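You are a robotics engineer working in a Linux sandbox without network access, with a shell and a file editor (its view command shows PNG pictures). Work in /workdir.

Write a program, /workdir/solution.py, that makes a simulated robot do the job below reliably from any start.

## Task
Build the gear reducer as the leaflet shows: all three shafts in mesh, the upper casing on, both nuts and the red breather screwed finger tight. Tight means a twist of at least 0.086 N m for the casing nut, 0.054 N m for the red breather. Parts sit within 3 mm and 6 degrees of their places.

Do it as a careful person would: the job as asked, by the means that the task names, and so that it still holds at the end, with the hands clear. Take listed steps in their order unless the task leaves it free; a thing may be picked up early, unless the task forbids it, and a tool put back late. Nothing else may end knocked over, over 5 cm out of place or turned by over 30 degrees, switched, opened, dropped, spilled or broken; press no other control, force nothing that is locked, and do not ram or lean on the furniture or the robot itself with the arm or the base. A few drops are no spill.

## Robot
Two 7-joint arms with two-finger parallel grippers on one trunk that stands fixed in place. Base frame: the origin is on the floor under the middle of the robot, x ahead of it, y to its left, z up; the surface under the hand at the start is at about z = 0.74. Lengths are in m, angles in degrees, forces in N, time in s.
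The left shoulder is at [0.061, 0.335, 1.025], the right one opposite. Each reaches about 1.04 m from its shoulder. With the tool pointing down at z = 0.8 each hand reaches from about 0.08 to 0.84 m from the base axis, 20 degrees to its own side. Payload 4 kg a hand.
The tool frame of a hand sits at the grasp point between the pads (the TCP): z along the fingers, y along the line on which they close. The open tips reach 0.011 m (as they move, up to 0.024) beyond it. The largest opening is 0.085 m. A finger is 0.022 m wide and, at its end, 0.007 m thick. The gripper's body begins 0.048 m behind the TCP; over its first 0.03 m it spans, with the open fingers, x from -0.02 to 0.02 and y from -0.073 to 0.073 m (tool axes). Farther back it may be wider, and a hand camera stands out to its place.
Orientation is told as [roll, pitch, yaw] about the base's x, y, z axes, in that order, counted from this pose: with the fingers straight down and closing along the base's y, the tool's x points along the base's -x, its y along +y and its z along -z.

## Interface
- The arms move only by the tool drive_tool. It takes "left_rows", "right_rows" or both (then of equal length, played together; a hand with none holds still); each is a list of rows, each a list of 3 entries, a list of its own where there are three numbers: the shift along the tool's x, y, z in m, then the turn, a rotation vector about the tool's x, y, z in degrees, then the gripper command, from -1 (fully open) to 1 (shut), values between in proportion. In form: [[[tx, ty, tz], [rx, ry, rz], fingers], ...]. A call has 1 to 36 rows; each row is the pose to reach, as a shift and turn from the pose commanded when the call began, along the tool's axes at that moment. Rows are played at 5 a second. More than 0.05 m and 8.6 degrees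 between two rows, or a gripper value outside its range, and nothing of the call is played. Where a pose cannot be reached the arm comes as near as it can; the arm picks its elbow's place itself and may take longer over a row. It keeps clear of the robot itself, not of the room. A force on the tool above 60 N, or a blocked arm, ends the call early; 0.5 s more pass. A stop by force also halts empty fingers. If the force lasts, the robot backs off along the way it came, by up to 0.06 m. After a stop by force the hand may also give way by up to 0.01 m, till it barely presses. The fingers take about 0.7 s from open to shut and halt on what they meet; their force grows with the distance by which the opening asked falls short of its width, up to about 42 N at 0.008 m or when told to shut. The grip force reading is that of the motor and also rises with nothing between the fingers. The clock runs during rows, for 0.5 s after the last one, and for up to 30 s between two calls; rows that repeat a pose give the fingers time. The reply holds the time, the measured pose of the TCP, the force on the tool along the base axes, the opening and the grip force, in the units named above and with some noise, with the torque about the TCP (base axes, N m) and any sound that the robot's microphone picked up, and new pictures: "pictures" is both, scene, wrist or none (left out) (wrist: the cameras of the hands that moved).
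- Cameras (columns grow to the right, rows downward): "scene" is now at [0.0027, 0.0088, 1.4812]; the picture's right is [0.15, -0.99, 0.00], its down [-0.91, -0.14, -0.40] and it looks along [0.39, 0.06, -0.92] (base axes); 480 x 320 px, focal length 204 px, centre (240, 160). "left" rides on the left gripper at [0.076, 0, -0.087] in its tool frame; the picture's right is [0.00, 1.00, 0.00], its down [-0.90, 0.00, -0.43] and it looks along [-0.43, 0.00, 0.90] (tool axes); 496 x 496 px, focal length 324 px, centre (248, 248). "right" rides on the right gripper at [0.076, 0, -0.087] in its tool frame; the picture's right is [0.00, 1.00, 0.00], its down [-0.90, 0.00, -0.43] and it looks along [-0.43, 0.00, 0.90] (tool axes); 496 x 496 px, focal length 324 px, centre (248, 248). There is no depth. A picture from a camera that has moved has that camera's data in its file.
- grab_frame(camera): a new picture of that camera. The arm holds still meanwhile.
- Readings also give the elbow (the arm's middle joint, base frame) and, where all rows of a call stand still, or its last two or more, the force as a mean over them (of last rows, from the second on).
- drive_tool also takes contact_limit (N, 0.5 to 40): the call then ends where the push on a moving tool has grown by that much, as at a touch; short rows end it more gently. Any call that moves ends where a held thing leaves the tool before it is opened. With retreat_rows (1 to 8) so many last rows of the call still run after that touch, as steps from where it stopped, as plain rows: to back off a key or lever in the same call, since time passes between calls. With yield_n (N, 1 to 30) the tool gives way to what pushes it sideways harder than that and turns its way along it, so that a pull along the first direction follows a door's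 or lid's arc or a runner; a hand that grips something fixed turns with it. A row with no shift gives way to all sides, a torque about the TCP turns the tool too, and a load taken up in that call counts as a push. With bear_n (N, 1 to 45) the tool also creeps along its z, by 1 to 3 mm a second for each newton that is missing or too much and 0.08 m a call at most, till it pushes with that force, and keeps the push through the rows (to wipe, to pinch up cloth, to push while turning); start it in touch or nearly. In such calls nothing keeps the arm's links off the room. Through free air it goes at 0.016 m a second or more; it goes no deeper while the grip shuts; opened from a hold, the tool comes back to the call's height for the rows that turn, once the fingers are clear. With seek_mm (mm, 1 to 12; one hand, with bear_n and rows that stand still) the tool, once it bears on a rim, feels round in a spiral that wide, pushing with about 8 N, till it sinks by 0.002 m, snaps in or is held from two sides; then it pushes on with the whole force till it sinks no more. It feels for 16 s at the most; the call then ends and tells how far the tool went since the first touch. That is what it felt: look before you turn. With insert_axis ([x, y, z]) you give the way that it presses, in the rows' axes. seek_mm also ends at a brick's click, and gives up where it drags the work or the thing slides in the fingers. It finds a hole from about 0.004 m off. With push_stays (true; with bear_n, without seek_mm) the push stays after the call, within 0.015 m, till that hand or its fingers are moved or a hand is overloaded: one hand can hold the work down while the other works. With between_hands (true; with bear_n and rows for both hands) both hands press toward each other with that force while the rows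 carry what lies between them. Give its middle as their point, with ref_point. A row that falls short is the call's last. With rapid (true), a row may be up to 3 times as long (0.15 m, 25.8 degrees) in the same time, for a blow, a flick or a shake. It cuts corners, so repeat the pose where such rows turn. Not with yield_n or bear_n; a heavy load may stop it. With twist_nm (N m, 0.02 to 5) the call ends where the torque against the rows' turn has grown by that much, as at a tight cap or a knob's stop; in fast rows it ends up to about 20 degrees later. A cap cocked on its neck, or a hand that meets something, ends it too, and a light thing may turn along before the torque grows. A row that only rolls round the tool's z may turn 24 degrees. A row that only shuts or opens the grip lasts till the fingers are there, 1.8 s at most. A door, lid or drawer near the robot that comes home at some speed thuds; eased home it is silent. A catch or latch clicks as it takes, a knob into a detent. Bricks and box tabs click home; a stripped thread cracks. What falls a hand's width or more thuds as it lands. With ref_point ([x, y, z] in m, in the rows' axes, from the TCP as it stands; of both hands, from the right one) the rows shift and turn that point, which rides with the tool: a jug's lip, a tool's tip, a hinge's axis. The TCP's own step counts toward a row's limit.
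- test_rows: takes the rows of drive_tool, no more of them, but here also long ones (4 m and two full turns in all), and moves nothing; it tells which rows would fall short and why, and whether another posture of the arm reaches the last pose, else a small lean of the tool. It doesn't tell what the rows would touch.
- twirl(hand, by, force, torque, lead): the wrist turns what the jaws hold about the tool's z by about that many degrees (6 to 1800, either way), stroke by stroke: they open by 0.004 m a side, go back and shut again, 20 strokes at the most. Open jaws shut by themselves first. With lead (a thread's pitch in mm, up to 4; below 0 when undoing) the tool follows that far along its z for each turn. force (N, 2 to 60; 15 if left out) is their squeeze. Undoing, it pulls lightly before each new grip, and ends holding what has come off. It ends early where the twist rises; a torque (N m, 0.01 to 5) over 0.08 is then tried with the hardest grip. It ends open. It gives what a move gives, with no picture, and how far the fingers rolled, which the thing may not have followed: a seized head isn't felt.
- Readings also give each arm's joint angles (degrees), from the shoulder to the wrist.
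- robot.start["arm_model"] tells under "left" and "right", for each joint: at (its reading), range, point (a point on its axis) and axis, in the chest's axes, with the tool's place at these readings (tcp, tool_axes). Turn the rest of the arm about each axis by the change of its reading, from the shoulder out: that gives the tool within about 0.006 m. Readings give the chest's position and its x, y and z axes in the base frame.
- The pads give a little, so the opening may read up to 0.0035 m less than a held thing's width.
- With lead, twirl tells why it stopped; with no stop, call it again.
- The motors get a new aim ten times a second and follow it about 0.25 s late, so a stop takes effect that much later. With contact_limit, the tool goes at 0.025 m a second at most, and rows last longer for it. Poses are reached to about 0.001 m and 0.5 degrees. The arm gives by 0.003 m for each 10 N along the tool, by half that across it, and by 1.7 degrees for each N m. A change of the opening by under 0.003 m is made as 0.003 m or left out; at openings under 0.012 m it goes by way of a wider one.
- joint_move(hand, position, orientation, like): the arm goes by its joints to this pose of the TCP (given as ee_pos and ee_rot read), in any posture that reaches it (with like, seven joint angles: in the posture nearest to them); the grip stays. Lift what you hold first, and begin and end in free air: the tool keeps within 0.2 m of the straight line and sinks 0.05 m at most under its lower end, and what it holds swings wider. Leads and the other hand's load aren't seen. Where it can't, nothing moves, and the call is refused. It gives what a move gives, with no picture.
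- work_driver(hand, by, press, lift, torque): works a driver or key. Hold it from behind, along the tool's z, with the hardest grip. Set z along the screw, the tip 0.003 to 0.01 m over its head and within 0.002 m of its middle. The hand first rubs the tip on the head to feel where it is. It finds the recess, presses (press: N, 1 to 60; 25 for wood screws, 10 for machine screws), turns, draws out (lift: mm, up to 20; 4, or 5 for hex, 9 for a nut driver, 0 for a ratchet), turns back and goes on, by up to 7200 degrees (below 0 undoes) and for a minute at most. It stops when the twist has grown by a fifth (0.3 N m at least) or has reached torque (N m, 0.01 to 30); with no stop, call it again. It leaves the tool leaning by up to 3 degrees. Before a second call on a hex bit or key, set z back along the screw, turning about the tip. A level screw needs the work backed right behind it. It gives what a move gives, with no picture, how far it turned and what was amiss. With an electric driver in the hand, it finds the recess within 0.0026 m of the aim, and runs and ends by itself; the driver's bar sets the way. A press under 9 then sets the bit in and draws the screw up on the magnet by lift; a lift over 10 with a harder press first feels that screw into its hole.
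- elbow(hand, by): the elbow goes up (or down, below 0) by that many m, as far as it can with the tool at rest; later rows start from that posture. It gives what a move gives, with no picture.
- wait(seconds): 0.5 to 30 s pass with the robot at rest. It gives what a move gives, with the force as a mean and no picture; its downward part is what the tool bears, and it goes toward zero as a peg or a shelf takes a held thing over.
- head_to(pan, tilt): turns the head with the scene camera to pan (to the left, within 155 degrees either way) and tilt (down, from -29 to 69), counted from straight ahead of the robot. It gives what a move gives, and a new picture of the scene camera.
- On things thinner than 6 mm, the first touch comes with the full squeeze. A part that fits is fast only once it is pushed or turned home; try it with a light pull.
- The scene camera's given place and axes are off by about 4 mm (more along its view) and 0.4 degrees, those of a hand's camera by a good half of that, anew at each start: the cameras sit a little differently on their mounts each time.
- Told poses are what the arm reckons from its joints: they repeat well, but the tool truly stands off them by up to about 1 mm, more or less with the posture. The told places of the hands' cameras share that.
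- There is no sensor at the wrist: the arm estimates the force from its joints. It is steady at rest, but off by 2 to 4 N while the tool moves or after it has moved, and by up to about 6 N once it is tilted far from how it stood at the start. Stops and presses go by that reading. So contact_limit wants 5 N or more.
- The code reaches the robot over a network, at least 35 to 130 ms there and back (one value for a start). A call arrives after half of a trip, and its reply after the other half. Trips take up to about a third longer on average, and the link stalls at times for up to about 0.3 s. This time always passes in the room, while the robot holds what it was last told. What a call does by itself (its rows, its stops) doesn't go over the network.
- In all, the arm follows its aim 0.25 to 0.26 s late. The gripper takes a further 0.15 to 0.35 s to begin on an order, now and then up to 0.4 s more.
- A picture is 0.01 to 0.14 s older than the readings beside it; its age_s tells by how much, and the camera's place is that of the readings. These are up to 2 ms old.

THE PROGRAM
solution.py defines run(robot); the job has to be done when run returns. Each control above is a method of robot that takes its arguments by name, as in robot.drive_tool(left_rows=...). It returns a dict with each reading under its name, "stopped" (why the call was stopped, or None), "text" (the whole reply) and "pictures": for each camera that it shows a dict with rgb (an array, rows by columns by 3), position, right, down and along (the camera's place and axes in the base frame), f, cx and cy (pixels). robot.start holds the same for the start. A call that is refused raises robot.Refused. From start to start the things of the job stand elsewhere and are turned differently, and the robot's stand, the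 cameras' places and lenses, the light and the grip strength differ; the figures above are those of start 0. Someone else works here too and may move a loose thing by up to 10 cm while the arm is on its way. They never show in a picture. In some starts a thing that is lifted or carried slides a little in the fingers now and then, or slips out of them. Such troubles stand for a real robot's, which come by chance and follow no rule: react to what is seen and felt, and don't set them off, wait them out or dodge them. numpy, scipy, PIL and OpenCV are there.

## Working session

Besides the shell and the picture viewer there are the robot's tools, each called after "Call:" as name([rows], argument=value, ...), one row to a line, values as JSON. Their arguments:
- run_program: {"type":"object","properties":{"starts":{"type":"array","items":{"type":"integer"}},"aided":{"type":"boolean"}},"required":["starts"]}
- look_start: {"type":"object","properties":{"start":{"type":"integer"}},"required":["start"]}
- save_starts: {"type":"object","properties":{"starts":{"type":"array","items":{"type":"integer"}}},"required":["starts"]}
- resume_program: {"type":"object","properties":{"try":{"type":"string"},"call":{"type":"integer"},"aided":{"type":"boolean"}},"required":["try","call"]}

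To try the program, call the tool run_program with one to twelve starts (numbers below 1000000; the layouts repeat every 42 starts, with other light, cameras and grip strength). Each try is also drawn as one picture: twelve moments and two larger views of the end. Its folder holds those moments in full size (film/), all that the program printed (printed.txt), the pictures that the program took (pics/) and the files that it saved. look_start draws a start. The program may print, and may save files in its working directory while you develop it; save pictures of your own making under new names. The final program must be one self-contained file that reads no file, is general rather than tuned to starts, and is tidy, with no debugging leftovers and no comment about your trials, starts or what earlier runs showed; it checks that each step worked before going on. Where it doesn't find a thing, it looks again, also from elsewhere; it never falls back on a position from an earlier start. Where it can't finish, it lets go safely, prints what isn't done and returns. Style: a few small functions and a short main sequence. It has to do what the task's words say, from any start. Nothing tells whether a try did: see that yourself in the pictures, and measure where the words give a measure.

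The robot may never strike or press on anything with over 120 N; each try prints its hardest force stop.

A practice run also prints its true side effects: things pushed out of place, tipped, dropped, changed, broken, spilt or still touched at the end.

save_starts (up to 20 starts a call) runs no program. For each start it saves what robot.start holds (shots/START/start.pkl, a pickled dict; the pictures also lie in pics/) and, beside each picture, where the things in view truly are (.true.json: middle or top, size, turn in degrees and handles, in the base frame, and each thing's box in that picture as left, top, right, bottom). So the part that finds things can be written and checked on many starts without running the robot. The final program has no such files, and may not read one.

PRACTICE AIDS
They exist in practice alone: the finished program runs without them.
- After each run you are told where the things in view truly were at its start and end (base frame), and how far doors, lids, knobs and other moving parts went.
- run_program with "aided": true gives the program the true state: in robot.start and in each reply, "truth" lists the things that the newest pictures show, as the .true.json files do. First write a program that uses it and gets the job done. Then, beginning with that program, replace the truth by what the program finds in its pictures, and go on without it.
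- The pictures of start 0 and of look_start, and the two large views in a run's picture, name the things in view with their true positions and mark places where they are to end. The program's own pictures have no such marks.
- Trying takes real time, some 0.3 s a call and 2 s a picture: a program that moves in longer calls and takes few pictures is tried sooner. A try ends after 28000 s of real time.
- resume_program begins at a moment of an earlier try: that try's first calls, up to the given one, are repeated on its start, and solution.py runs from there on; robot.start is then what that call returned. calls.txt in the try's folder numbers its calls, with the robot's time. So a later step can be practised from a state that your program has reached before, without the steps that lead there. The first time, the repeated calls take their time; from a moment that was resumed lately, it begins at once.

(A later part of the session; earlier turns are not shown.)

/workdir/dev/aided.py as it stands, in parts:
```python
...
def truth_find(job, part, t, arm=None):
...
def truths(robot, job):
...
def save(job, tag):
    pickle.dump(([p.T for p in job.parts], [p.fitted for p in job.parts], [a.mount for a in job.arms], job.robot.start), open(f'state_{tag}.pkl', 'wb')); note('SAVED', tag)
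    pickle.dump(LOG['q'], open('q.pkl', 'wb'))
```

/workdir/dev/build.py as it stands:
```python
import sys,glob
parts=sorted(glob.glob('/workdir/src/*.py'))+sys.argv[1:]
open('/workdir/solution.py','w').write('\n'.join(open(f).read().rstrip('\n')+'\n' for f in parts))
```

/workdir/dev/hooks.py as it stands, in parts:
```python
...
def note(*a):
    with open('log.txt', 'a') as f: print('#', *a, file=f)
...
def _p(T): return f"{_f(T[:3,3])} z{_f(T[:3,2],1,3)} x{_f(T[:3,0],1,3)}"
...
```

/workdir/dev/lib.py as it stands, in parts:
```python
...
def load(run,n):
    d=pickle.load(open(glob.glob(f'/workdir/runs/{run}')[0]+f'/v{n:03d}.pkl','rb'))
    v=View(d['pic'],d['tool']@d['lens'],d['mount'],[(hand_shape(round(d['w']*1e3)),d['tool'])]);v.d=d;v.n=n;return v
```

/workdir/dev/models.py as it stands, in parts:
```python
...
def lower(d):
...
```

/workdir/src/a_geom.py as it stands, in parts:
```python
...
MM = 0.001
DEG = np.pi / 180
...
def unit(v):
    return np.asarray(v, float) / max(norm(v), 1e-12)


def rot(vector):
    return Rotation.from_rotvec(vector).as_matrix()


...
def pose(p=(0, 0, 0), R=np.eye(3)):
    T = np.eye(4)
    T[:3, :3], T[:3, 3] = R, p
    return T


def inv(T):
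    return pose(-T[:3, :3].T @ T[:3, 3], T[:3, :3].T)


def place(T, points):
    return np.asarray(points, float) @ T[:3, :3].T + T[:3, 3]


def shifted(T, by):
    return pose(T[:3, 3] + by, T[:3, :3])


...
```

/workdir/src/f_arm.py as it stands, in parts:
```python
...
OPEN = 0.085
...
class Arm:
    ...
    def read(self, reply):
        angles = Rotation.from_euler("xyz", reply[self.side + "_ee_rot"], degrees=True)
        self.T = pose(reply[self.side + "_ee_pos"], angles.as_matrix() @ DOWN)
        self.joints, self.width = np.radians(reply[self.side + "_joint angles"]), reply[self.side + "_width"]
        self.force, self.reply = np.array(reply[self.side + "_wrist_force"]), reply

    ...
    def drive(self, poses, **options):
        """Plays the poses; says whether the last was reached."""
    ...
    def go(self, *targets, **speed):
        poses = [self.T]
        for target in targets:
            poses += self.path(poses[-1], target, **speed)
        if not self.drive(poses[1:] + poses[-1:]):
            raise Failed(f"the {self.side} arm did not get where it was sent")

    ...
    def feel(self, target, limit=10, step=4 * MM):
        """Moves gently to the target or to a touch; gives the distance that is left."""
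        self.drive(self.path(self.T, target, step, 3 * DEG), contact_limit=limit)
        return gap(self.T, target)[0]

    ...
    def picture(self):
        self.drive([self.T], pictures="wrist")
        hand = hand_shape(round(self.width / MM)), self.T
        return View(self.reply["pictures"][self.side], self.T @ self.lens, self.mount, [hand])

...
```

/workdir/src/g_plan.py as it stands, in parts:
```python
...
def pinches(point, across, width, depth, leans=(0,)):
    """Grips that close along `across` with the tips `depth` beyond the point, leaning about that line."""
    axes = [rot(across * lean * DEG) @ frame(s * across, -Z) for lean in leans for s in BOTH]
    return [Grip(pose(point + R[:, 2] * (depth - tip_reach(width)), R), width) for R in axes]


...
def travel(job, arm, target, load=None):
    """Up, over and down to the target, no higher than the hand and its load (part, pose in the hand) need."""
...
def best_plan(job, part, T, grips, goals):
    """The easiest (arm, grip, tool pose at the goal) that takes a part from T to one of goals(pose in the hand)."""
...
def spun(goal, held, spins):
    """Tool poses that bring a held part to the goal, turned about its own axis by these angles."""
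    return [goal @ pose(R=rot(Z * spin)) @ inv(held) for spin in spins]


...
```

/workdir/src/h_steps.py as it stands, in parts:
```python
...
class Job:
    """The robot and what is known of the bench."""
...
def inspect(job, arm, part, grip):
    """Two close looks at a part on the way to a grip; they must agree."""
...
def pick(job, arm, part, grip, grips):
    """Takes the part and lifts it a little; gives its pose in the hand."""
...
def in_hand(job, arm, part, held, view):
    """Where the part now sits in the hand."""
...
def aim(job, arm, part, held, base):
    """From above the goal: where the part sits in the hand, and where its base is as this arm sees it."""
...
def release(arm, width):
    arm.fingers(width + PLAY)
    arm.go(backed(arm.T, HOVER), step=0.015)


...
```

```bash
cd /workdir; sed -n '28,200p' runs/009_start0/log.txt | cut -c1-330
```

```text
54.8 l p[527.7, -57.8, 884.7] r[0.1, -15.0, -179.7] F[0.1, -0.1, 1.7] M[0.0, -0.21, -0.05] w85.1 g0.1 q[38.0, 59.0, 7.0, 41.0, -15.0, 92.0, -32.0]  
55.6 l p[527.6, -57.8, 885.2] r[0.1, -15.0, -179.7] F[0.1, -0.5, 0.9] M[0.17, -0.2, -0.06] w85.1 g0.1 q[38.0, 59.0, 7.0, 41.0, -15.0, 92.0, -32.0]  
# fit_mount [-0.99, 0.03, -3.96] [0.23, 0.01, 0.41] [480.4, -58.2, 793.9] z[0.0, -0.0, 1.0] x[-0.008, -1.0, -0.0] s0.45 [0.6s]
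# SAVED cal
61.7 l p[352.6, 621.1, 980.3] r[-0.2, 0.0, 89.8] F[-0.1, 0.0, 0.2] M[-0.06, -0.23, 0.03] w85.1 g0.0 q[-43.0, 18.0, 3.0, 98.0, -1.0, 64.0, 137.0]  
66.3 r p[373.9, -48.5, 903.7] r[0.0, 0.3, -135.1] F[-0.4, -1.4, 0.5] M[0.24, -0.18, 0.17] w85.1 g0.1 q[19.0, 28.0, -32.0, 103.0, 18.0, 54.0, -14.0]  
67.2 r p[373.9, -48.5, 903.7] r[0.0, 0.3, -135.1] F[-0.4, -1.4, 0.5] M[0.25, -0.17, 0.18] w85.1 g0.1 q[19.0, 28.0, -32.0, 103.0, 18.0, 54.0, -14.0]  
# lock_on output shaft v[13] [351.4, -58.4, 768.3] z[0.052, 0.904, 0.425] x[-0.112, 0.428, -0.897] moved [-0.1, 0.1, 0.1] s[0.54] [0.1s]
# best_plan output shaft left grip [350.8, -69.2, 791.3] z[0.024, 0.424, -0.905] x[0.998, -0.057, 0.0] to [480.1, -95.2, 819.3] z[-0.0, 0.0, -1.0] x[0.008, 1.0, 0.0] [0.1s]
72.0 r p[351.5, -620.0, 979.3] r[0.0, 0.1, -90.0] F[0.0, 2.6, 1.7] M[-0.19, 0.01, 0.1] w85.1 g0.0 q[-71.0, 22.0, -36.0, 97.0, 14.0, 66.0, 122.0]  
77.6 l p[287.9, -95.8, 853.1] r[-25.2, -0.1, 176.4] F[1.0, -0.1, 0.0] M[0.11, 0.03, 0.02] w85.1 g0.1 q[82.0, 53.0, 27.0, 70.0, -8.0, 83.0, -54.0]  
78.3 l p[288.0, -95.7, 853.4] r[-25.1, -0.1, 176.4] F[1.0, -0.1, 0.0] M[0.09, 0.03, 0.03] w85.1 g0.1 q[82.0, 53.0, 27.0, 70.0, -8.0, 83.0, -54.0]  
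79.5 l p[350.7, -87.9, 832.5] r[-25.1, -0.2, 177.0] F[0.9, 0.2, 0.6] M[-0.04, 0.09, 0.03] w85.1 g0.1 q[75.0, 57.0, 29.0, 65.0, -8.0, 82.0, -49.0]  
80.3 l p[350.4, -88.0, 832.8] r[-25.1, -0.1, 176.9] F[0.7, 0.2, 0.6] M[-0.05, 0.01, 0.0] w85.1 g0.0 q[76.0, 57.0, 29.0, 65.0, -8.0, 82.0, -49.0]  
# lock_on output shaft v[14, 15] [352.2, -59.1, 768.1] z[0.054, 0.904, 0.425] x[-0.106, 0.428, -0.897] moved [0.8, -0.7, -0.1] s[0.56, 0.58] [0.2s]
82.0 l p[350.8, -78.6, 809.3] r[-25.1, -0.1, 176.9] F[0.9, 0.3, -0.2] M[0.27, -0.08, -0.09] w68.3 g0.1 q[75.0, 58.0, 28.0, 68.0, -9.0, 78.0, -48.0]  
82.9 l p[351.3, -78.2, 809.1] r[-25.2, 0.4, 176.4] F[0.4, 0.4, 0.4] M[-0.14, -0.02, -0.18] w68.3 g0.1 q[76.0, 58.0, 28.0, 69.0, -8.0, 78.0, -48.0]  
83.9 l p[351.3, -78.2, 809.0] r[-25.1, -0.1, 176.4] F[1.0, 0.2, 1.0] M[-0.16, 0.04, -0.17] w68.3 g0.1 q[75.0, 58.0, 28.0, 69.0, -8.0, 78.0, -48.0]  
84.9 l p[350.3, -78.4, 809.0] r[-25.1, -0.1, 176.9] F[0.3, 0.9, 0.3] M[-0.14, 0.02, -0.05] w68.3 g0.0 q[75.0, 58.0, 28.0, 69.0, -9.0, 78.0, -49.0]  
86.5 l p[352.0, -70.1, 791.7] r[-25.2, -0.2, 176.5] F[-0.4, -0.3, 0.4] M[0.07, -0.34, -0.06] w68.3 g0.0 q[75.0, 58.0, 28.0, 71.0, -9.0, 75.0, -48.0]  
87.4 l p[351.9, -70.1, 790.6] r[-25.3, 0.3, 176.4] F[1.7, 0.0, -0.4] M[0.21, -0.07, 0.19] w68.3 g0.1 q[76.0, 58.0, 28.0, 71.0, -8.0, 75.0, -48.0]  
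88.4 l p[352.0, -69.5, 791.5] r[-25.1, -0.2, 176.9] F[1.5, 1.0, -0.2] M[-0.07, 0.11, 0.09] w68.3 g0.1 q[75.0, 58.0, 28.0, 71.0, -9.0, 75.0, -48.0]  
89.4 l p[350.8, -70.2, 791.5] r[-25.1, -0.2, 176.4] F[1.3, 0.1, -0.2] M[-0.07, -0.03, -0.03] w68.3 g0.0 q[75.0, 58.0, 28.0, 71.0, -9.0, 75.0, -48.0]  
91.1 l p[351.3, -69.6, 791.4] r[-25.3, 0.1, 176.5] F[0.9, 0.3, 0.1] M[0.11, 0.05, 0.01] w55.9 g41.1 q[75.0, 58.0, 28.0, 71.0, -8.0, 75.0, -48.0]  
92.5 l p[351.0, -70.3, 810.7] r[-25.2, 0.1, 176.5] F[1.8, 1.1, -4.5] M[-0.19, 0.27, 0.08] w55.9 g41.2 q[76.0, 56.0, 28.0, 71.0, -8.0, 77.0, -48.0]  
93.3 l p[351.0, -70.2, 810.6] r[-25.2, 0.1, 176.5] F[1.8, 1.1, -4.4] M[-0.21, 0.26, 0.08] w55.9 g40.6 q[76.0, 56.0, 28.0, 71.0, -8.0, 77.0, -48.0]  
# in_hand output shaft v16 [0.3, 0.4, 25.2] z[0.004, -1.0, 0.002] x[-0.136, 0.001, 0.991] moved [0.0, -0.0, -0.4] [0.1, -0.1, 0.3] [0.0s]
98.1 l p[479.5, -94.9, 864.9] r[-0.1, -0.2, -90.4] F[0.1, 0.5, -4.3] M[0.09, -0.02, 0.12] w55.9 g41.4 q[66.0, 53.0, 45.0, 68.0, -37.0, 72.0, -111.0]  
98.9 l p[479.9, -95.0, 864.9] r[-0.1, -0.1, -90.5] F[0.8, -0.5, -4.1] M[0.23, -0.02, 0.14] w55.9 g41.7 q[66.0, 53.0, 45.0, 68.0, -37.0, 73.0, -111.0]  
# in_hand output shaft v17 [0.2, 0.3, 25.1] z[0.004, -1.0, 0.006] x[-0.137, 0.006, 0.991] moved [-0.0, -0.0, -0.0] [-0.3, -0.1, -0.0] [0.0s]
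# aim base moved [-0.07, 0.65, -0.14] [0.0, 0.0, 0.04] [0.1s]
100.1 l p[480.2, -94.6, 852.5] r[-0.1, -0.1, -90.5] F[1.2, 0.3, -3.9] M[0.01, 0.14, 0.09] w55.9 g41.3 q[66.0, 54.0, 45.0, 69.0, -37.0, 71.0, -111.0]  
101.1 l p[479.4, -95.0, 853.3] r[-0.6, -0.2, -90.0] F[1.2, -1.0, -5.2] M[0.28, 0.15, -0.08] w55.9 g41.5 q[66.0, 54.0, 45.0, 69.0, -38.0, 72.0, -111.0]  
102.1 l p[479.7, -94.8, 852.4] r[-0.6, 0.3, -90.0] F[-0.3, -0.8, -4.3] M[0.22, -0.18, -0.15] w55.9 g41.1 q[66.0, 54.0, 45.0, 68.0, -37.0, 72.0, -112.0]  
105.6 l p[480.6, -94.8, 819.2] r[-0.3, 0.0, -90.6] F[-1.1, 1.9, 1.6] M[-0.07, 0.07, 0.05] w55.9 g41.6 q[65.0, 56.0, 44.0, 70.0, -39.0, 68.0, -110.0]  
108.0 l p[480.6, -94.7, 819.3] r[-0.3, 0.0, -90.6] F[0.0, 0.6, 0.1] M[-0.06, -0.06, 0.04] w68.3 g0.0 q[65.0, 56.0, 44.0, 70.0, -38.0, 68.0, -110.0]  
109.4 l p[480.8, -94.6, 862.7] r[-0.3, 0.0, -90.6] F[0.3, 0.2, -0.3] M[0.0, 0.12, 0.15] w68.3 g0.1 q[65.0, 53.0, 44.0, 68.0, -36.0, 72.0, -112.0]  
111.4 l p[479.4, -154.7, 888.3] r[0.1, 0.0, -90.0] F[1.1, 0.2, -0.6] M[0.12, 0.0, -0.05] w85.1 g0.0 q[65.0, 57.0, 44.0, 53.0, -36.0, 81.0, -121.0]  
112.2 l p[479.4, -154.7, 888.4] r[0.1, -0.1, -90.0] F[1.1, 0.1, -0.6] M[0.14, 0.0, -0.07] w85.1 g0.2 q[65.0, 57.0, 44.0, 53.0, -36.0, 81.0, -121.0]  
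113.5 l p[480.3, -94.2, 863.7] r[-0.7, 0.2, -90.5] F[0.8, 0.0, 0.7] M[0.09, 0.03, -0.13] w85.1 g0.1 q[65.0, 54.0, 45.0, 67.0, -37.0, 73.0, -112.0]  
114.2 l p[480.3, -94.4, 863.7] r[-0.7, 0.3, -90.5] F[0.8, -0.3, 0.6] M[0.11, -0.03, -0.15] w85.1 g0.0 q[65.0, 54.0, 45.0, 67.0, -37.0, 74.0, -112.0]  
# lock_on output shaft v[18, 19] [480.8, -94.7, 793.6] z[-1.0, 0.01, 0.008] x[-0.009, -0.126, -0.992] moved [-0.0, -0.1, -0.4] s[0.55, 0.63] [0.2s]
# SAVED output
119.2 l p[530.3, 11.7, 892.3] r[0.1, 0.2, 111.1] F[-0.4, 0.4, 0.3] M[-0.17, -0.15, 0.07] w85.1 g0.1 q[38.0, 42.0, 8.0, 73.0, -6.0, 65.0, 40.0]  
123.0 l p[566.6, 87.3, 909.6] r[0.1, 0.1, 0.1] F[0.2, 0.6, 0.3] M[0.01, -0.03, -0.23] w85.1 g0.1 q[15.0, 42.0, -20.0, 72.0, 14.0, 68.0, 144.0]  
123.8 l p[566.6, 87.3, 909.8] r[0.1, 0.1, 0.2] F[0.2, 0.6, 0.3] M[-0.01, -0.02, -0.23] w85.1 g0.0 q[15.0, 42.0, -20.0, 72.0, 14.0, 68.0, 144.0]  
# lock_on countershaft v[20] [598.6, 87.3, 771.4] z[0.999, 0.038, 0.009] x[0.003, 0.159, -0.987] moved [-0.5, -0.5, 0.5] s[0.44] [0.2s]
# best_plan countershaft left grip [598.4, 87.3, 796.9] z[0.009, 0.0, -1.0] x[0.038, -0.999, 0.0] to [480.4, -50.2, 819.3] z[-0.0, 0.0, -1.0] x[-0.008, -1.0, -0.0] [0.0s]
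127.7 l p[595.1, 147.1, 866.9] r[-0.5, -0.3, 92.0] F[0.2, -0.6, -0.7] M[0.02, -0.03, 0.1] w85.1 g0.0 q[21.0, 43.0, 4.0, 76.0, -2.0, 60.0, 71.0]  
128.4 l p[595.1, 147.1, 867.1] r[-0.6, -0.3, 92.0] F[0.2, -0.6, -0.8] M[0.0, -0.04, 0.09] w85.1 g0.0 q[21.0, 43.0, 4.0, 76.0, -2.0, 60.0, 71.0]  
129.6 l p[598.1, 87.4, 841.8] r[-0.6, 0.3, 92.1] F[-0.5, 0.3, 0.1] M[-0.08, -0.21, 0.0] w85.1 g0.1 q[26.0, 48.0, 3.0, 72.0, -3.0, 60.0, 66.0]  
130.4 l p[598.1, 87.5, 841.8] r[-0.6, 0.3, 92.1] F[-0.4, 0.3, 0.2] M[-0.08, -0.2, 0.01] w85.1 g0.0 q[26.0, 48.0, 3.0, 72.0, -3.0, 60.0, 66.0]  
# lock_on countershaft v[21, 22] [597.6, 87.1, 772.1] z[1.0, 0.02, 0.004] x[0.001, 0.138, -0.99] moved [-1.1, -0.2, 0.7] s[0.51, 0.51] [0.5s]
131.9 l p[597.1, 87.3, 817.4] r[0.1, 0.0, 91.2] F[1.0, -0.1, -0.6] M[0.04, -0.24, -0.05] w68.3 g0.1 q[26.0, 50.0, 3.0, 72.0, -2.0, 58.0, 66.0]  
132.9 l p[598.1, 87.3, 817.2] r[-0.4, -0.1, 91.2] F[1.6, -0.5, -0.1] M[0.1, 0.11, 0.01] w68.3 g0.1 q[26.0, 50.0, 3.0, 72.0, -2.0, 57.0, 66.0]  
133.8 l p[597.2, 87.2, 818.4] r[-0.4, -0.1, 91.2] F[1.3, -0.8, -0.5] M[0.21, 0.15, -0.05] w68.3 g0.0 q[26.0, 50.0, 3.0, 72.0, -2.0, 57.0, 66.0]  
134.8 l p[596.9, 87.4, 817.2] r[0.1, 0.0, 91.2] F[1.2, -0.9, 0.1] M[0.22, 0.09, -0.27] w68.3 g0.1 q[26.0, 50.0, 2.0, 72.0, -2.0, 58.0, 66.0]  
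136.4 l p[597.5, 86.2, 797.6] r[-0.4, -0.1, 90.7] F[0.0, 0.4, 0.2] M[-0.02, -0.12, 0.15] w68.3 g0.1 q[26.0, 52.0, 2.0, 73.0, -2.0, 55.0, 66.0]  
137.4 l p[597.0, 87.7, 797.4] r[-0.4, -0.1, 91.2] F[0.1, 0.0, 0.7] M[0.05, -0.28, -0.09] w68.3 g0.0 q[26.0, 52.0, 2.0, 73.0, -2.0, 55.0, 66.0]  
138.3 l p[598.8, 86.7, 797.4] r[0.0, 0.5, 91.2] F[0.8, -0.1, -0.8] M[0.1, 0.02, 0.06] w68.3 g0.0 q[25.0, 52.0, 2.0, 73.0, -2.0, 55.0, 66.0]  
139.3 l p[596.9, 87.1, 797.3] r[-0.4, -0.1, 91.2] F[0.3, 0.2, -0.2] M[-0.05, -0.05, 0.06] w68.3 g0.1 q[26.0, 52.0, 2.0, 73.0, -2.0, 55.0, 66.0]  
141.4 l p[597.1, 87.0, 797.7] r[-0.4, 0.0, 91.2] F[0.9, 0.1, -0.3] M[-0.06, -0.05, 0.09] w55.9 g41.7 q[26.0, 52.0, 2.0, 73.0, -2.0, 55.0, 66.0]  
142.8 l p[597.2, 87.3, 817.5] r[-0.2, -0.1, 91.3] F[0.1, 0.3, -4.9] M[-0.15, 0.01, 0.22] w55.9 g41.5 q[26.0, 50.0, 4.0, 72.0, -3.0, 58.0, 67.0]  
143.5 l p[597.3, 87.2, 817.7] r[-0.2, -0.1, 91.3] F[-0.2, 0.3, -5.4] M[-0.06, -0.11, 0.19] w55.9 g41.2 q[26.0, 50.0, 4.0, 72.0, -3.0, 58.0, 67.0]  
# in_hand countershaft v23 [0.2, 0.2, 25.5] z[0.001, -1.0, -0.006] x[-0.135, -0.006, 0.991] moved [0.4, 0.5, -0.0] [0.5, 0.2, -0.0] [0.0s]
146.6 l p[479.2, -50.0, 863.8] r[-0.1, -0.1, 89.6] F[1.0, -0.3, -4.7] M[-0.01, -0.02, -0.02] w55.9 g41.8 q[44.0, 44.0, 3.0, 76.0, -2.0, 61.0, 50.0]  
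147.3 l p[479.4, -49.9, 863.9] r[0.0, -0.1, 89.6] F[0.9, -0.3, -4.7] M[0.0, -0.04, -0.03] w55.9 g41.3 q[44.0, 44.0, 3.0, 76.0, -2.0, 61.0, 50.0]  
# in_hand countershaft v24 [0.2, 0.2, 25.7] z[-0.0, -1.0, -0.007] x[-0.132, -0.007, 0.991] moved [-0.0, 0.0, 0.1] [0.1, 0.2, -0.1] [0.0s]
# aim base moved [-0.38, -0.08, 0.04] [0.0, -0.0, 0.01] [0.1s]
148.6 l p[480.4, -49.9, 853.4] r[0.5, 0.0, 89.6] F[0.5, 0.1, -4.4] M[-0.18, 0.09, -0.18] w55.9 g41.5 q[43.0, 45.0, 3.0, 76.0, -3.0, 60.0, 51.0]  
149.6 l p[480.4, -49.9, 853.5] r[0.5, 0.0, 89.6] F[0.4, 0.2, -4.4] M[-0.17, 0.08, -0.2] w55.9 g41.0 q[43.0, 45.0, 3.0, 76.0, -3.0, 60.0, 51.0]  
153.1 l p[481.0, -50.0, 819.3] r[0.4, 0.0, 89.2] F[-0.7, 2.6, -0.9] M[0.13, -0.1, 0.0] w55.9 g41.8 q[43.0, 48.0, 3.0, 77.0, -3.0, 56.0, 51.0]  
155.5 l p[481.0, -50.0, 819.3] r[0.4, 0.1, 89.1] F[1.5, 0.5, 0.4] M[-0.08, 0.08, -0.06] w68.3 g0.0 q[43.0, 48.0, 2.0, 77.0, -3.0, 56.0, 51.0]  
156.9 l p[481.4, -50.8, 862.9] r[0.4, 0.1, 89.2] F[0.0, 0.2, 0.2] M[0.0, 0.04, 0.07] w68.3 g0.1 q[43.0, 44.0, 2.0, 75.0, -2.0, 61.0, 50.0]  
158.9 l p[481.3, 10.3, 889.7] r[0.4, 0.1, 89.2] F[0.3, -0.2, -0.8] M[0.09, -0.21, -0.04] w85.1 g0.1 q[38.0, 38.0, 2.0, 82.0, -2.0, 60.0, 55.0]  
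159.7 l p[481.4, 10.2, 889.5] r[0.4, 0.0, 89.2] F[0.3, -0.2, -0.8] M[0.08, -0.18, -0.05] w85.1 g0.0 q[38.0, 38.0, 2.0, 82.0, -2.0, 60.0, 55.0]  
160.9 l p[481.4, -50.2, 864.3] r[0.4, 0.0, 89.7] F[0.1, 0.0, 1.1] M[0.19, -0.15, -0.21] w85.1 g0.0 q[43.0, 44.0, 2.0, 75.0, -2.0, 61.0, 50.0]  
161.6 l p[481.3, -49.8, 864.5] r[0.4, 0.1, 89.7] F[0.1, 0.1, 1.0] M[0.16, -0.15, -0.24] w85.1 g0.1 q[42.0, 44.0, 2.0, 75.0, -2.0, 61.0, 50.0]  
# lock_on countershaft v[25, 26] [480.3, -50.0, 793.8] z[1.0, -0.014, -0.006] x[-0.004, 0.133, -0.991] moved [-0.3, 0.2, 0.2] s[0.59, 0.47] [0.5s]
# SAVED counter
165.8 l p[508.1, 336.7, 922.6] r[-0.1, 0.1, 179.9] F[1.5, -0.2, 0.1] M[0.26, -0.04, -0.02] w85.1 g0.1 q[19.0, 27.0, 28.0, 98.0, -15.0, 58.0, 15.0]  
166.6 l p[508.1, 336.6, 922.4] r[-0.2, 0.1, 179.9] F[1.6, -0.2, 0.1] M[0.25, -0.03, -0.01] w85.1 g0.1 q[19.0, 27.0, 28.0, 98.0, -15.0, 58.0, 15.0]  
# lock_on pinion shaft v[27] [490.6, 340.9, 781.1] z[0.965, 0.262, 0.009] x[0.002, 0.027, -1.0] moved [-0.1, 0.0, -0.3] s[0.41] [0.1s]
# best_plan pinion shaft left grip [490.4, 340.8, 806.5] z[0.009, 0.002, -1.0] x[0.262, -0.965, 0.0] to [480.8, -5.2, 819.3] z[-0.0, 0.0, -1.0] x[-0.008, -1.0, 0.0] [0.0s]
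169.9 l p[474.2, 398.0, 876.3] r[-0.4, -0.1, 105.3] F[0.1, -0.2, -0.2] M[-0.08, 0.08, 0.11] w85.1 g0.1 q[-3.0, 27.0, 9.0, 107.0, -6.0, 47.0, 90.0]  
170.7 l p[474.1, 398.0, 876.2] r[-0.4, -0.1, 105.3] F[0.1, -0.2, -0.1] M[-0.08, 0.06, 0.11] w85.1 g0.1 q[-3.0, 27.0, 9.0, 107.0, -6.0, 47.0, 90.0]  
171.9 l p[489.5, 339.9, 851.5] r[-0.7, 0.0, 105.3] F[0.8, 0.3, -0.3] M[-0.13, -0.06, -0.1] w85.1 g0.1 q[4.0, 30.0, 8.0, 107.0, -6.0, 43.0, 82.0]  
172.7 l p[489.5, 340.3, 851.7] r[-0.8, 0.1, 105.3] F[0.9, 0.3, -0.2] M[-0.11, -0.05, -0.09] w85.1 g0.0 q[4.0, 30.0, 8.0, 107.0, -6.0, 43.0, 82.0]  
# lock_on pinion shaft v[28, 29] [489.9, 340.3, 781.3] z[0.963, 0.27, 0.009] x[0.007, 0.009, -1.0] moved [-0.7, -0.5, 0.2] s[0.46, 0.45] [0.3s]
173.9 l p[490.5, 340.4, 826.4] r[-0.3, 0.1, 105.8] F[0.2, 0.1, 0.7] M[-0.16, -0.03, -0.06] w68.3 g0.0 q[4.0, 33.0, 8.0, 108.0, -6.0, 40.0, 82.0]  
174.9 l p[489.3, 340.2, 826.5] r[-0.7, 0.1, 105.4] F[1.6, -0.7, 0.5] M[0.02, 0.15, 0.0] w68.3 g0.1 q[4.0, 32.0, 7.0, 108.0, -6.0, 39.0, 82.0]  
175.8 l p[489.2, 340.2, 826.3] r[-0.7, 0.1, 105.4] F[1.7, -0.8, 0.6] M[0.02, 0.15, -0.01] w68.3 g0.1 q[4.0, 33.0, 7.0, 108.0, -6.0, 39.0, 82.0]  
176.8 l p[489.1, 339.8, 827.3] r[-0.2, -0.5, 105.9] F[1.2, 0.0, -0.3] M[-0.03, -0.01, -0.08] w68.3 g0.0 q[4.0, 33.0, 8.0, 108.0, -6.0, 40.0, 81.0]  
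178.6 l p[490.4, 341.1, 807.0] r[-0.6, 0.1, 105.9] F[-0.2, 0.7, -0.6] M[-0.07, -0.01, 0.07] w68.3 g0.0 q[3.0, 35.0, 7.0, 109.0, -7.0, 36.0, 82.0]  
179.6 l p[489.7, 340.0, 806.2] r[-0.6, 0.1, 105.4] F[0.0, 0.5, -0.5] M[-0.14, -0.07, 0.12] w68.3 g0.1 q[3.0, 35.0, 7.0, 109.0, -7.0, 36.0, 82.0]  
180.5 l p[489.7, 340.3, 807.1] r[-0.7, 0.1, 105.4] F[-0.6, 0.3, -0.5] M[-0.02, -0.11, 0.08] w68.3 g0.0 q[3.0, 35.0, 7.0, 109.0, -7.0, 36.0, 82.0]  
181.5 l p[489.5, 340.0, 806.3] r[-0.6, 0.1, 105.9] F[-0.4, 0.2, -0.8] M[0.08, -0.22, 0.18] w68.3 g0.0 q[3.0, 35.0, 7.0, 109.0, -7.0, 36.0, 82.0]  
183.1 l p[489.4, 340.1, 806.8] r[-0.2, 0.1, 105.9] F[0.2, -1.0, -0.3] M[0.05, 0.31, 0.19] w55.9 g41.3 q[3.0, 35.0, 7.0, 109.0, -7.0, 36.0, 82.0]  
184.4 l p[489.2, 340.7, 827.0] r[-0.3, 0.1, 105.9] F[0.1, 0.3, -2.0] M[-0.2, -0.02, -0.14] w55.9 g41.2 q[5.0, 33.0, 9.0, 108.0, -8.0, 40.0, 83.0]  
185.2 l p[489.2, 340.6, 826.9] r[-0.3, 0.1, 105.9] F[0.1, 0.2, -2.0] M[-0.16, -0.03, -0.16] w55.9 g41.7 q[5.0, 33.0, 9.0, 108.0, -8.0, 40.0, 83.0]  
# in_hand pinion shaft v30 [0.2, 0.3, 25.0] z[0.008, -1.0, 0.002] x[-0.006, 0.002, 1.0] moved [0.3, 0.7, -0.6] [-0.5, 0.2, 0.2] [0.0s]
188.8 l p[480.3, -6.0, 862.7] r[-0.1, -0.2, 89.5] F[0.6, -0.7, -2.4] M[0.34, -0.29, 0.1] w55.9 g41.5 q[40.0, 41.0, 3.0, 82.0, -2.0, 57.0, 53.0]  
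189.6 l p[480.6, -5.7, 862.9] r[-0.1, -0.2, 89.5] F[0.6, -0.8, -2.4] M[0.36, -0.26, 0.11] w55.9 g41.3 q[40.0, 41.0, 3.0, 82.0, -2.0, 57.0, 53.0]  
# in_hand pinion shaft v31 [0.0, 0.3, 25.4] z[0.007, -1.0, 0.005] x[0.007, 0.005, 1.0] moved [-0.2, 0.0, 0.5] [-0.2, 0.7, -0.1] [0.0s]
# aim base moved [-0.84, -0.25, 0.04] [0.0, -0.0, -0.09] [0.1s]
190.6 l p[480.6, -5.6, 853.4] r[-0.1, -0.2, 89.5] F[-0.4, 0.4, -2.3] M[0.02, -0.05, 0.07] w55.9 g41.2 q[40.0, 41.0, 2.0, 83.0, -2.0, 56.0, 53.0]  
191.6 l p[479.4, -5.2, 853.1] r[-0.2, 0.3, 90.0] F[1.1, 0.1, -3.2] M[-0.05, 0.1, -0.03] w55.9 g40.9 q[40.0, 41.0, 2.0, 84.0, -2.0, 55.0, 53.0]  
192.6 l p[480.7, -5.4, 853.3] r[-0.6, -0.3, 90.0] F[1.0, -0.2, -2.7] M[0.1, 0.17, 0.06] w55.9 g41.2 q[40.0, 41.0, 3.0, 83.0, -2.0, 55.0, 53.0]  
196.1 l p[480.4, -5.0, 818.7] r[-0.2, 0.2, 90.0] F[0.8, 0.3, 0.6] M[0.12, 0.07, 0.14] w55.9 g41.0 q[41.0, 44.0, 4.0, 85.0, -3.0, 50.0, 54.0]  
197.7 l p[480.0, -5.6, 817.9] r[-0.2, 0.2, 90.0] F[-0.1, -0.1, 0.1] M[-0.03, -0.04, 0.05] w68.3 g0.0 q[41.0, 44.0, 4.0, 85.0, -3.0, 50.0, 54.0]  
199.3 l p[479.5, -5.5, 862.9] r[-0.3, 0.2, 90.0] F[0.9, 1.2, -0.3] M[-0.14, 0.08, 0.03] w68.3 g0.0 q[41.0, 40.0, 4.0, 83.0, -3.0, 56.0, 54.0]  
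201.3 l p[480.2, 55.2, 889.5] r[-0.2, 0.1, 89.9] F[1.3, -0.3, 1.4] M[0.13, 0.04, -0.19] w85.1 g0.0 q[35.0, 34.0, 3.0, 89.0, -2.0, 57.0, 59.0]  
202.1 l p[480.2, 55.1, 889.2] r[-0.1, 0.0, 89.9] F[1.3, -0.2, 1.4] M[0.11, 0.03, -0.2] w85.1 g0.0 q[35.0, 34.0, 3.0, 89.0, -2.0, 57.0, 59.0]  
203.4 l p[479.7, -6.4, 864.1] r[-0.5, 0.0, 89.5] F[0.3, 0.4, -0.5] M[-0.12, 0.14, -0.03] w85.1 g0.0 q[40.0, 40.0, 3.0, 83.0, -2.0, 56.0, 53.0]  
204.2 l p[479.8, -6.2, 864.3] r[-0.5, 0.1, 89.5] F[0.4, 0.4, -0.7] M[-0.1, 0.14, -0.05] w85.1 g0.0 q[40.0, 40.0, 3.0, 83.0, -2.0, 56.0, 53.0]  
# lock_on pinion shaft v[32, 33] [479.9, -4.7, 792.6] z[1.0, -0.001, 0.016] x[0.014, 0.496, -0.868] moved [-0.3, 0.5, -0.7] s[0.47, 0.45] [0.3s]
# SAVED pinion
```

```bash
cd /workdir; cat > dev/vm.py <<'E'
import sys,glob,pickle,cv2,numpy as np
run=glob.glob('/workdir/runs/'+sys.argv[1]+'*')[0];cols=int(sys.argv[2]);sc=float(sys.argv[3]);crop=None;ims=[]
for a in sys.argv[4:]:
    if a.startswith('c'): crop=list(map(int,a[1:].split(',')));continue
    lo,hi=(a.split('-')*2)[:2] if '-' not in a else a.split('-')
    for n in range(int(lo),int(hi)+1):
        try: im=pickle.load(open(f'{run}/v{n:03d}.pkl','rb'))['pic']['rgb'][:,:,::-1].copy()
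        except FileNotFoundError: continue
        if crop: im=im[crop[1]:crop[3],crop[0]:crop[2]]
        im=cv2.resize(im,None,fx=sc,fy=sc,interpolation=cv2.INTER_CUBIC if sc>1 else cv2.INTER_AREA)
        cv2.putText(im,str(n),(3,16),0,0.6,(0,255,255),2);ims.append(im)
h=max(i.shape[0] for i in ims);w=max(i.shape[1] for i in ims)
ims=[cv2.copyMakeBorder(i,0,h-i.shape[0],0,w-i.shape[1],0) for i in ims]
while len(ims)%cols: ims.append(ims[0]*0)
cv2.imwrite('/workdir/dev/m.png',np.vstack([np.hstack(ims[i:i+cols]) for i in range(0,len(ims),cols)]))
E
python3 dev/vm.py 009 6 0.62 14-19 21-26 28-33
```

```text
(no output)
```

View /workdir/dev/m.png

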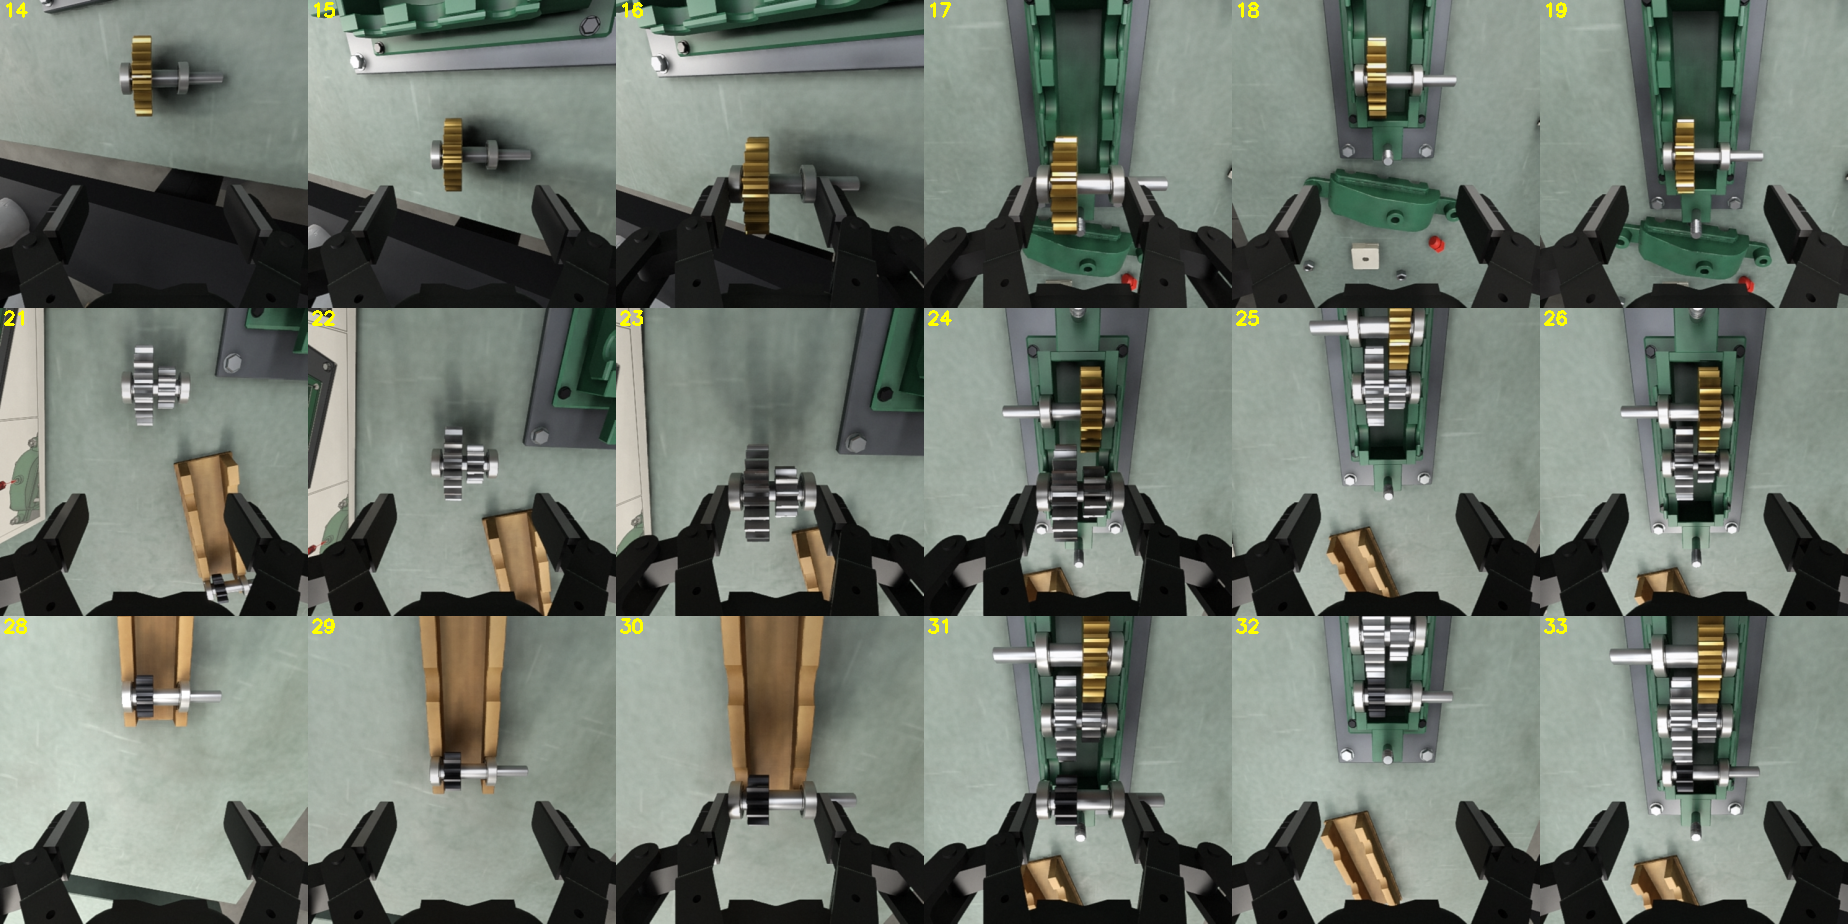

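```bash
cd /workdir; cat >> src/h_steps.py <<'E'


# ---------------------------------------------------------------- upper casing

def hood_grips(T):
    return [grip for lean in (0, 10, -10, 20, -20)
            for grip in pinches(place(T, (0, 0, 0.019)), T[:3, 1], 0.048, -0.011 * np.sin(abs(lean) * DEG), (lean,))]


def close_casing(job):
    part = job.upper
    arm, grip, target = best_plan(job, part, part.T, hood_grips(part.T), lambda held: spun(job.lower.T, held, [0]))
    held = pick(job, arm, part, grip, hood_grips)
    travel(job, arm, shifted(target, Z * 0.048), (part, held))
    held, casing = aim(job, arm, part, held, job.lower)
    target = casing @ inv(held)
    arm.go(shifted(target, Z * 0.036), step=0.004)
    arm.picture()
    left = arm.feel(shifted(target, -Z * 2 * MM), 10, 2.5 * MM)
    arm.picture()
    part.T = arm.T @ held
    release(arm, grip.width)
    arm.opening = OPEN
    inspect(job, arm, part, target)
    print('upper left', left, (inv(casing) @ part.T)[:3].T.round(4))


# ---------------------------------------------------------------- nuts

def nut_grips(T):
    return [grip for turn in (30, 90, 150)
            for grip in pinches(T[:3, 3], unit((T[:3, :3] @ rot(Z * turn * DEG) @ X) * (1, 1, 0)), 0.017, 2.5 * MM)]


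def screw_nut(job, part, stud):
    goal = lambda casing: casing @ pose((stud * MM, 0, 0.036))
    arm, grip, target = best_plan(job, part, part.T, nut_grips(part.T),
                                  lambda held: spun(goal(job.lower.T), held, np.arange(12) * 30 * DEG))
    held = pick(job, arm, part, grip, nut_grips)
    travel(job, arm, shifted(target, Z * 0.02), (part, held))
    held, casing = aim(job, arm, part, held, job.lower)
    target = shifted(target, goal(casing)[:3, 3] - (target @ held)[:3, 3])
    arm.go(shifted(target, Z * 0.004), step=0.004)
    note('nut goal', _p(goal(casing)), _p(target))
    arm.drive([arm.T] * 6, bear_n=8, seek_mm=3)
    in_hand(job, arm, part, held, arm.picture())
    for k in range(3):
        arm.read(job.robot.twirl(hand=arm.side, by=900, lead=1.5, torque=0.15, force=20))
        arm.opening = arm.width
        arm.picture()
    release(arm, 0.02)
    arm.picture()
E
cat >> dev/aided.py <<'E'

def restore(robot, path):
    Ts, fitted, mounts, start = pickle.load(open(path, 'rb'))
    now = robot.start; robot.start = start
    job = Job(robot); tr = truths(robot, job)
    for p, T, f in zip(job.parts, Ts, fitted): p.T, p.fitted = T, f
    for a, m in zip(job.arms, mounts):
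        a.mount = m; a.read(robot.wait(seconds=0.5)); a.opening = OPEN if a.width > 0.08 else a.width
    return job, tr
E
cat > dev/main1.py <<'E'

def run(robot):
    job, tr = restore(robot, '/workdir/runs/009_start0/state_pinion.pkl')
    try:
        truth_find(job, job.upper, tr[job.upper]); close_casing(job); save(job, 'upper')
        truth_find(job, job.nuts[0], tr[job.nuts[0]]); screw_nut(job, job.nuts[0], 100); save(job, 'nut')
    except Failed as e:
        print('FAILED', e)
E
python3 dev/build.py dev/hooks.py dev/aided.py dev/main1.py; tail -2 runs/009_start0/calls.txt
```

```text
114 203.4 s drive_tool
115 204.2 s drive_tool
```

Call:
resume_program(try="009_start0", call=115, aided=true)

```text
start 0: the program ran to its end; ended at 460 s after 63 calls; force stops 0; side effects: none; picture: runs/010_start0/film.png
truly, at the start (base frame, m): output shaft middle [0.351, -0.072, 0.762], turned 177.0 degrees; countershaft middle [0.598, 0.087, 0.772], turned -88.0 degrees; pinion shaft middle [0.477, 0.337, 0.782], turned -74.0 degrees; upper casing middle [0.476, -0.258, 0.764], turned -11.0 degrees; casing nut middle [0.507, -0.432, 0.745], turned 153.0 degrees; casing nut middle [0.344, -0.405, 0.745], turned -161.0 degrees; red breather middle [0.562, -0.348, 0.75], turned -137.0 degrees; plug block middle [0.445, -0.38, 0.746], turned -90.0 degrees; shaft rest middle [0.512, 0.265, 0.758], turned -74.0 degrees; leaflet middle [0.796, 0.038, 0.873], turned -101.0 degrees
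truly, at the end (base frame, m): output shaft middle [0.495, -0.095, 0.794], turned -90.0 degrees; countershaft middle [0.481, -0.05, 0.794], turned -90.0 degrees; pinion shaft middle [0.466, -0.005, 0.794], turned -90.0 degrees; upper casing middle [0.48, -0.058, 0.818], turned -90.0 degrees; casing nut middle [0.48, -0.158, 0.821], turned 24.0 degrees; red breather middle [0.562, -0.348, 0.75], turned -137.0 degrees; plug block middle [0.445, -0.38, 0.746], turned -90.0 degrees; leaflet middle [0.796, 0.038, 0.873], turned -101.0 degrees; shaft rest middle [0.512, 0.265, 0.758], turned -74.0 degrees
upper left 0.003505198101451576 [[ 1.0e+00  5.4e-03  2.3e-03]
 [-5.5e-03  1.0e+00  2.8e-03]
 [-2.2e-03 -2.8e-03  1.0e+00]
 [-2.0e-04 -1.0e-04  1.1e-03]]
```

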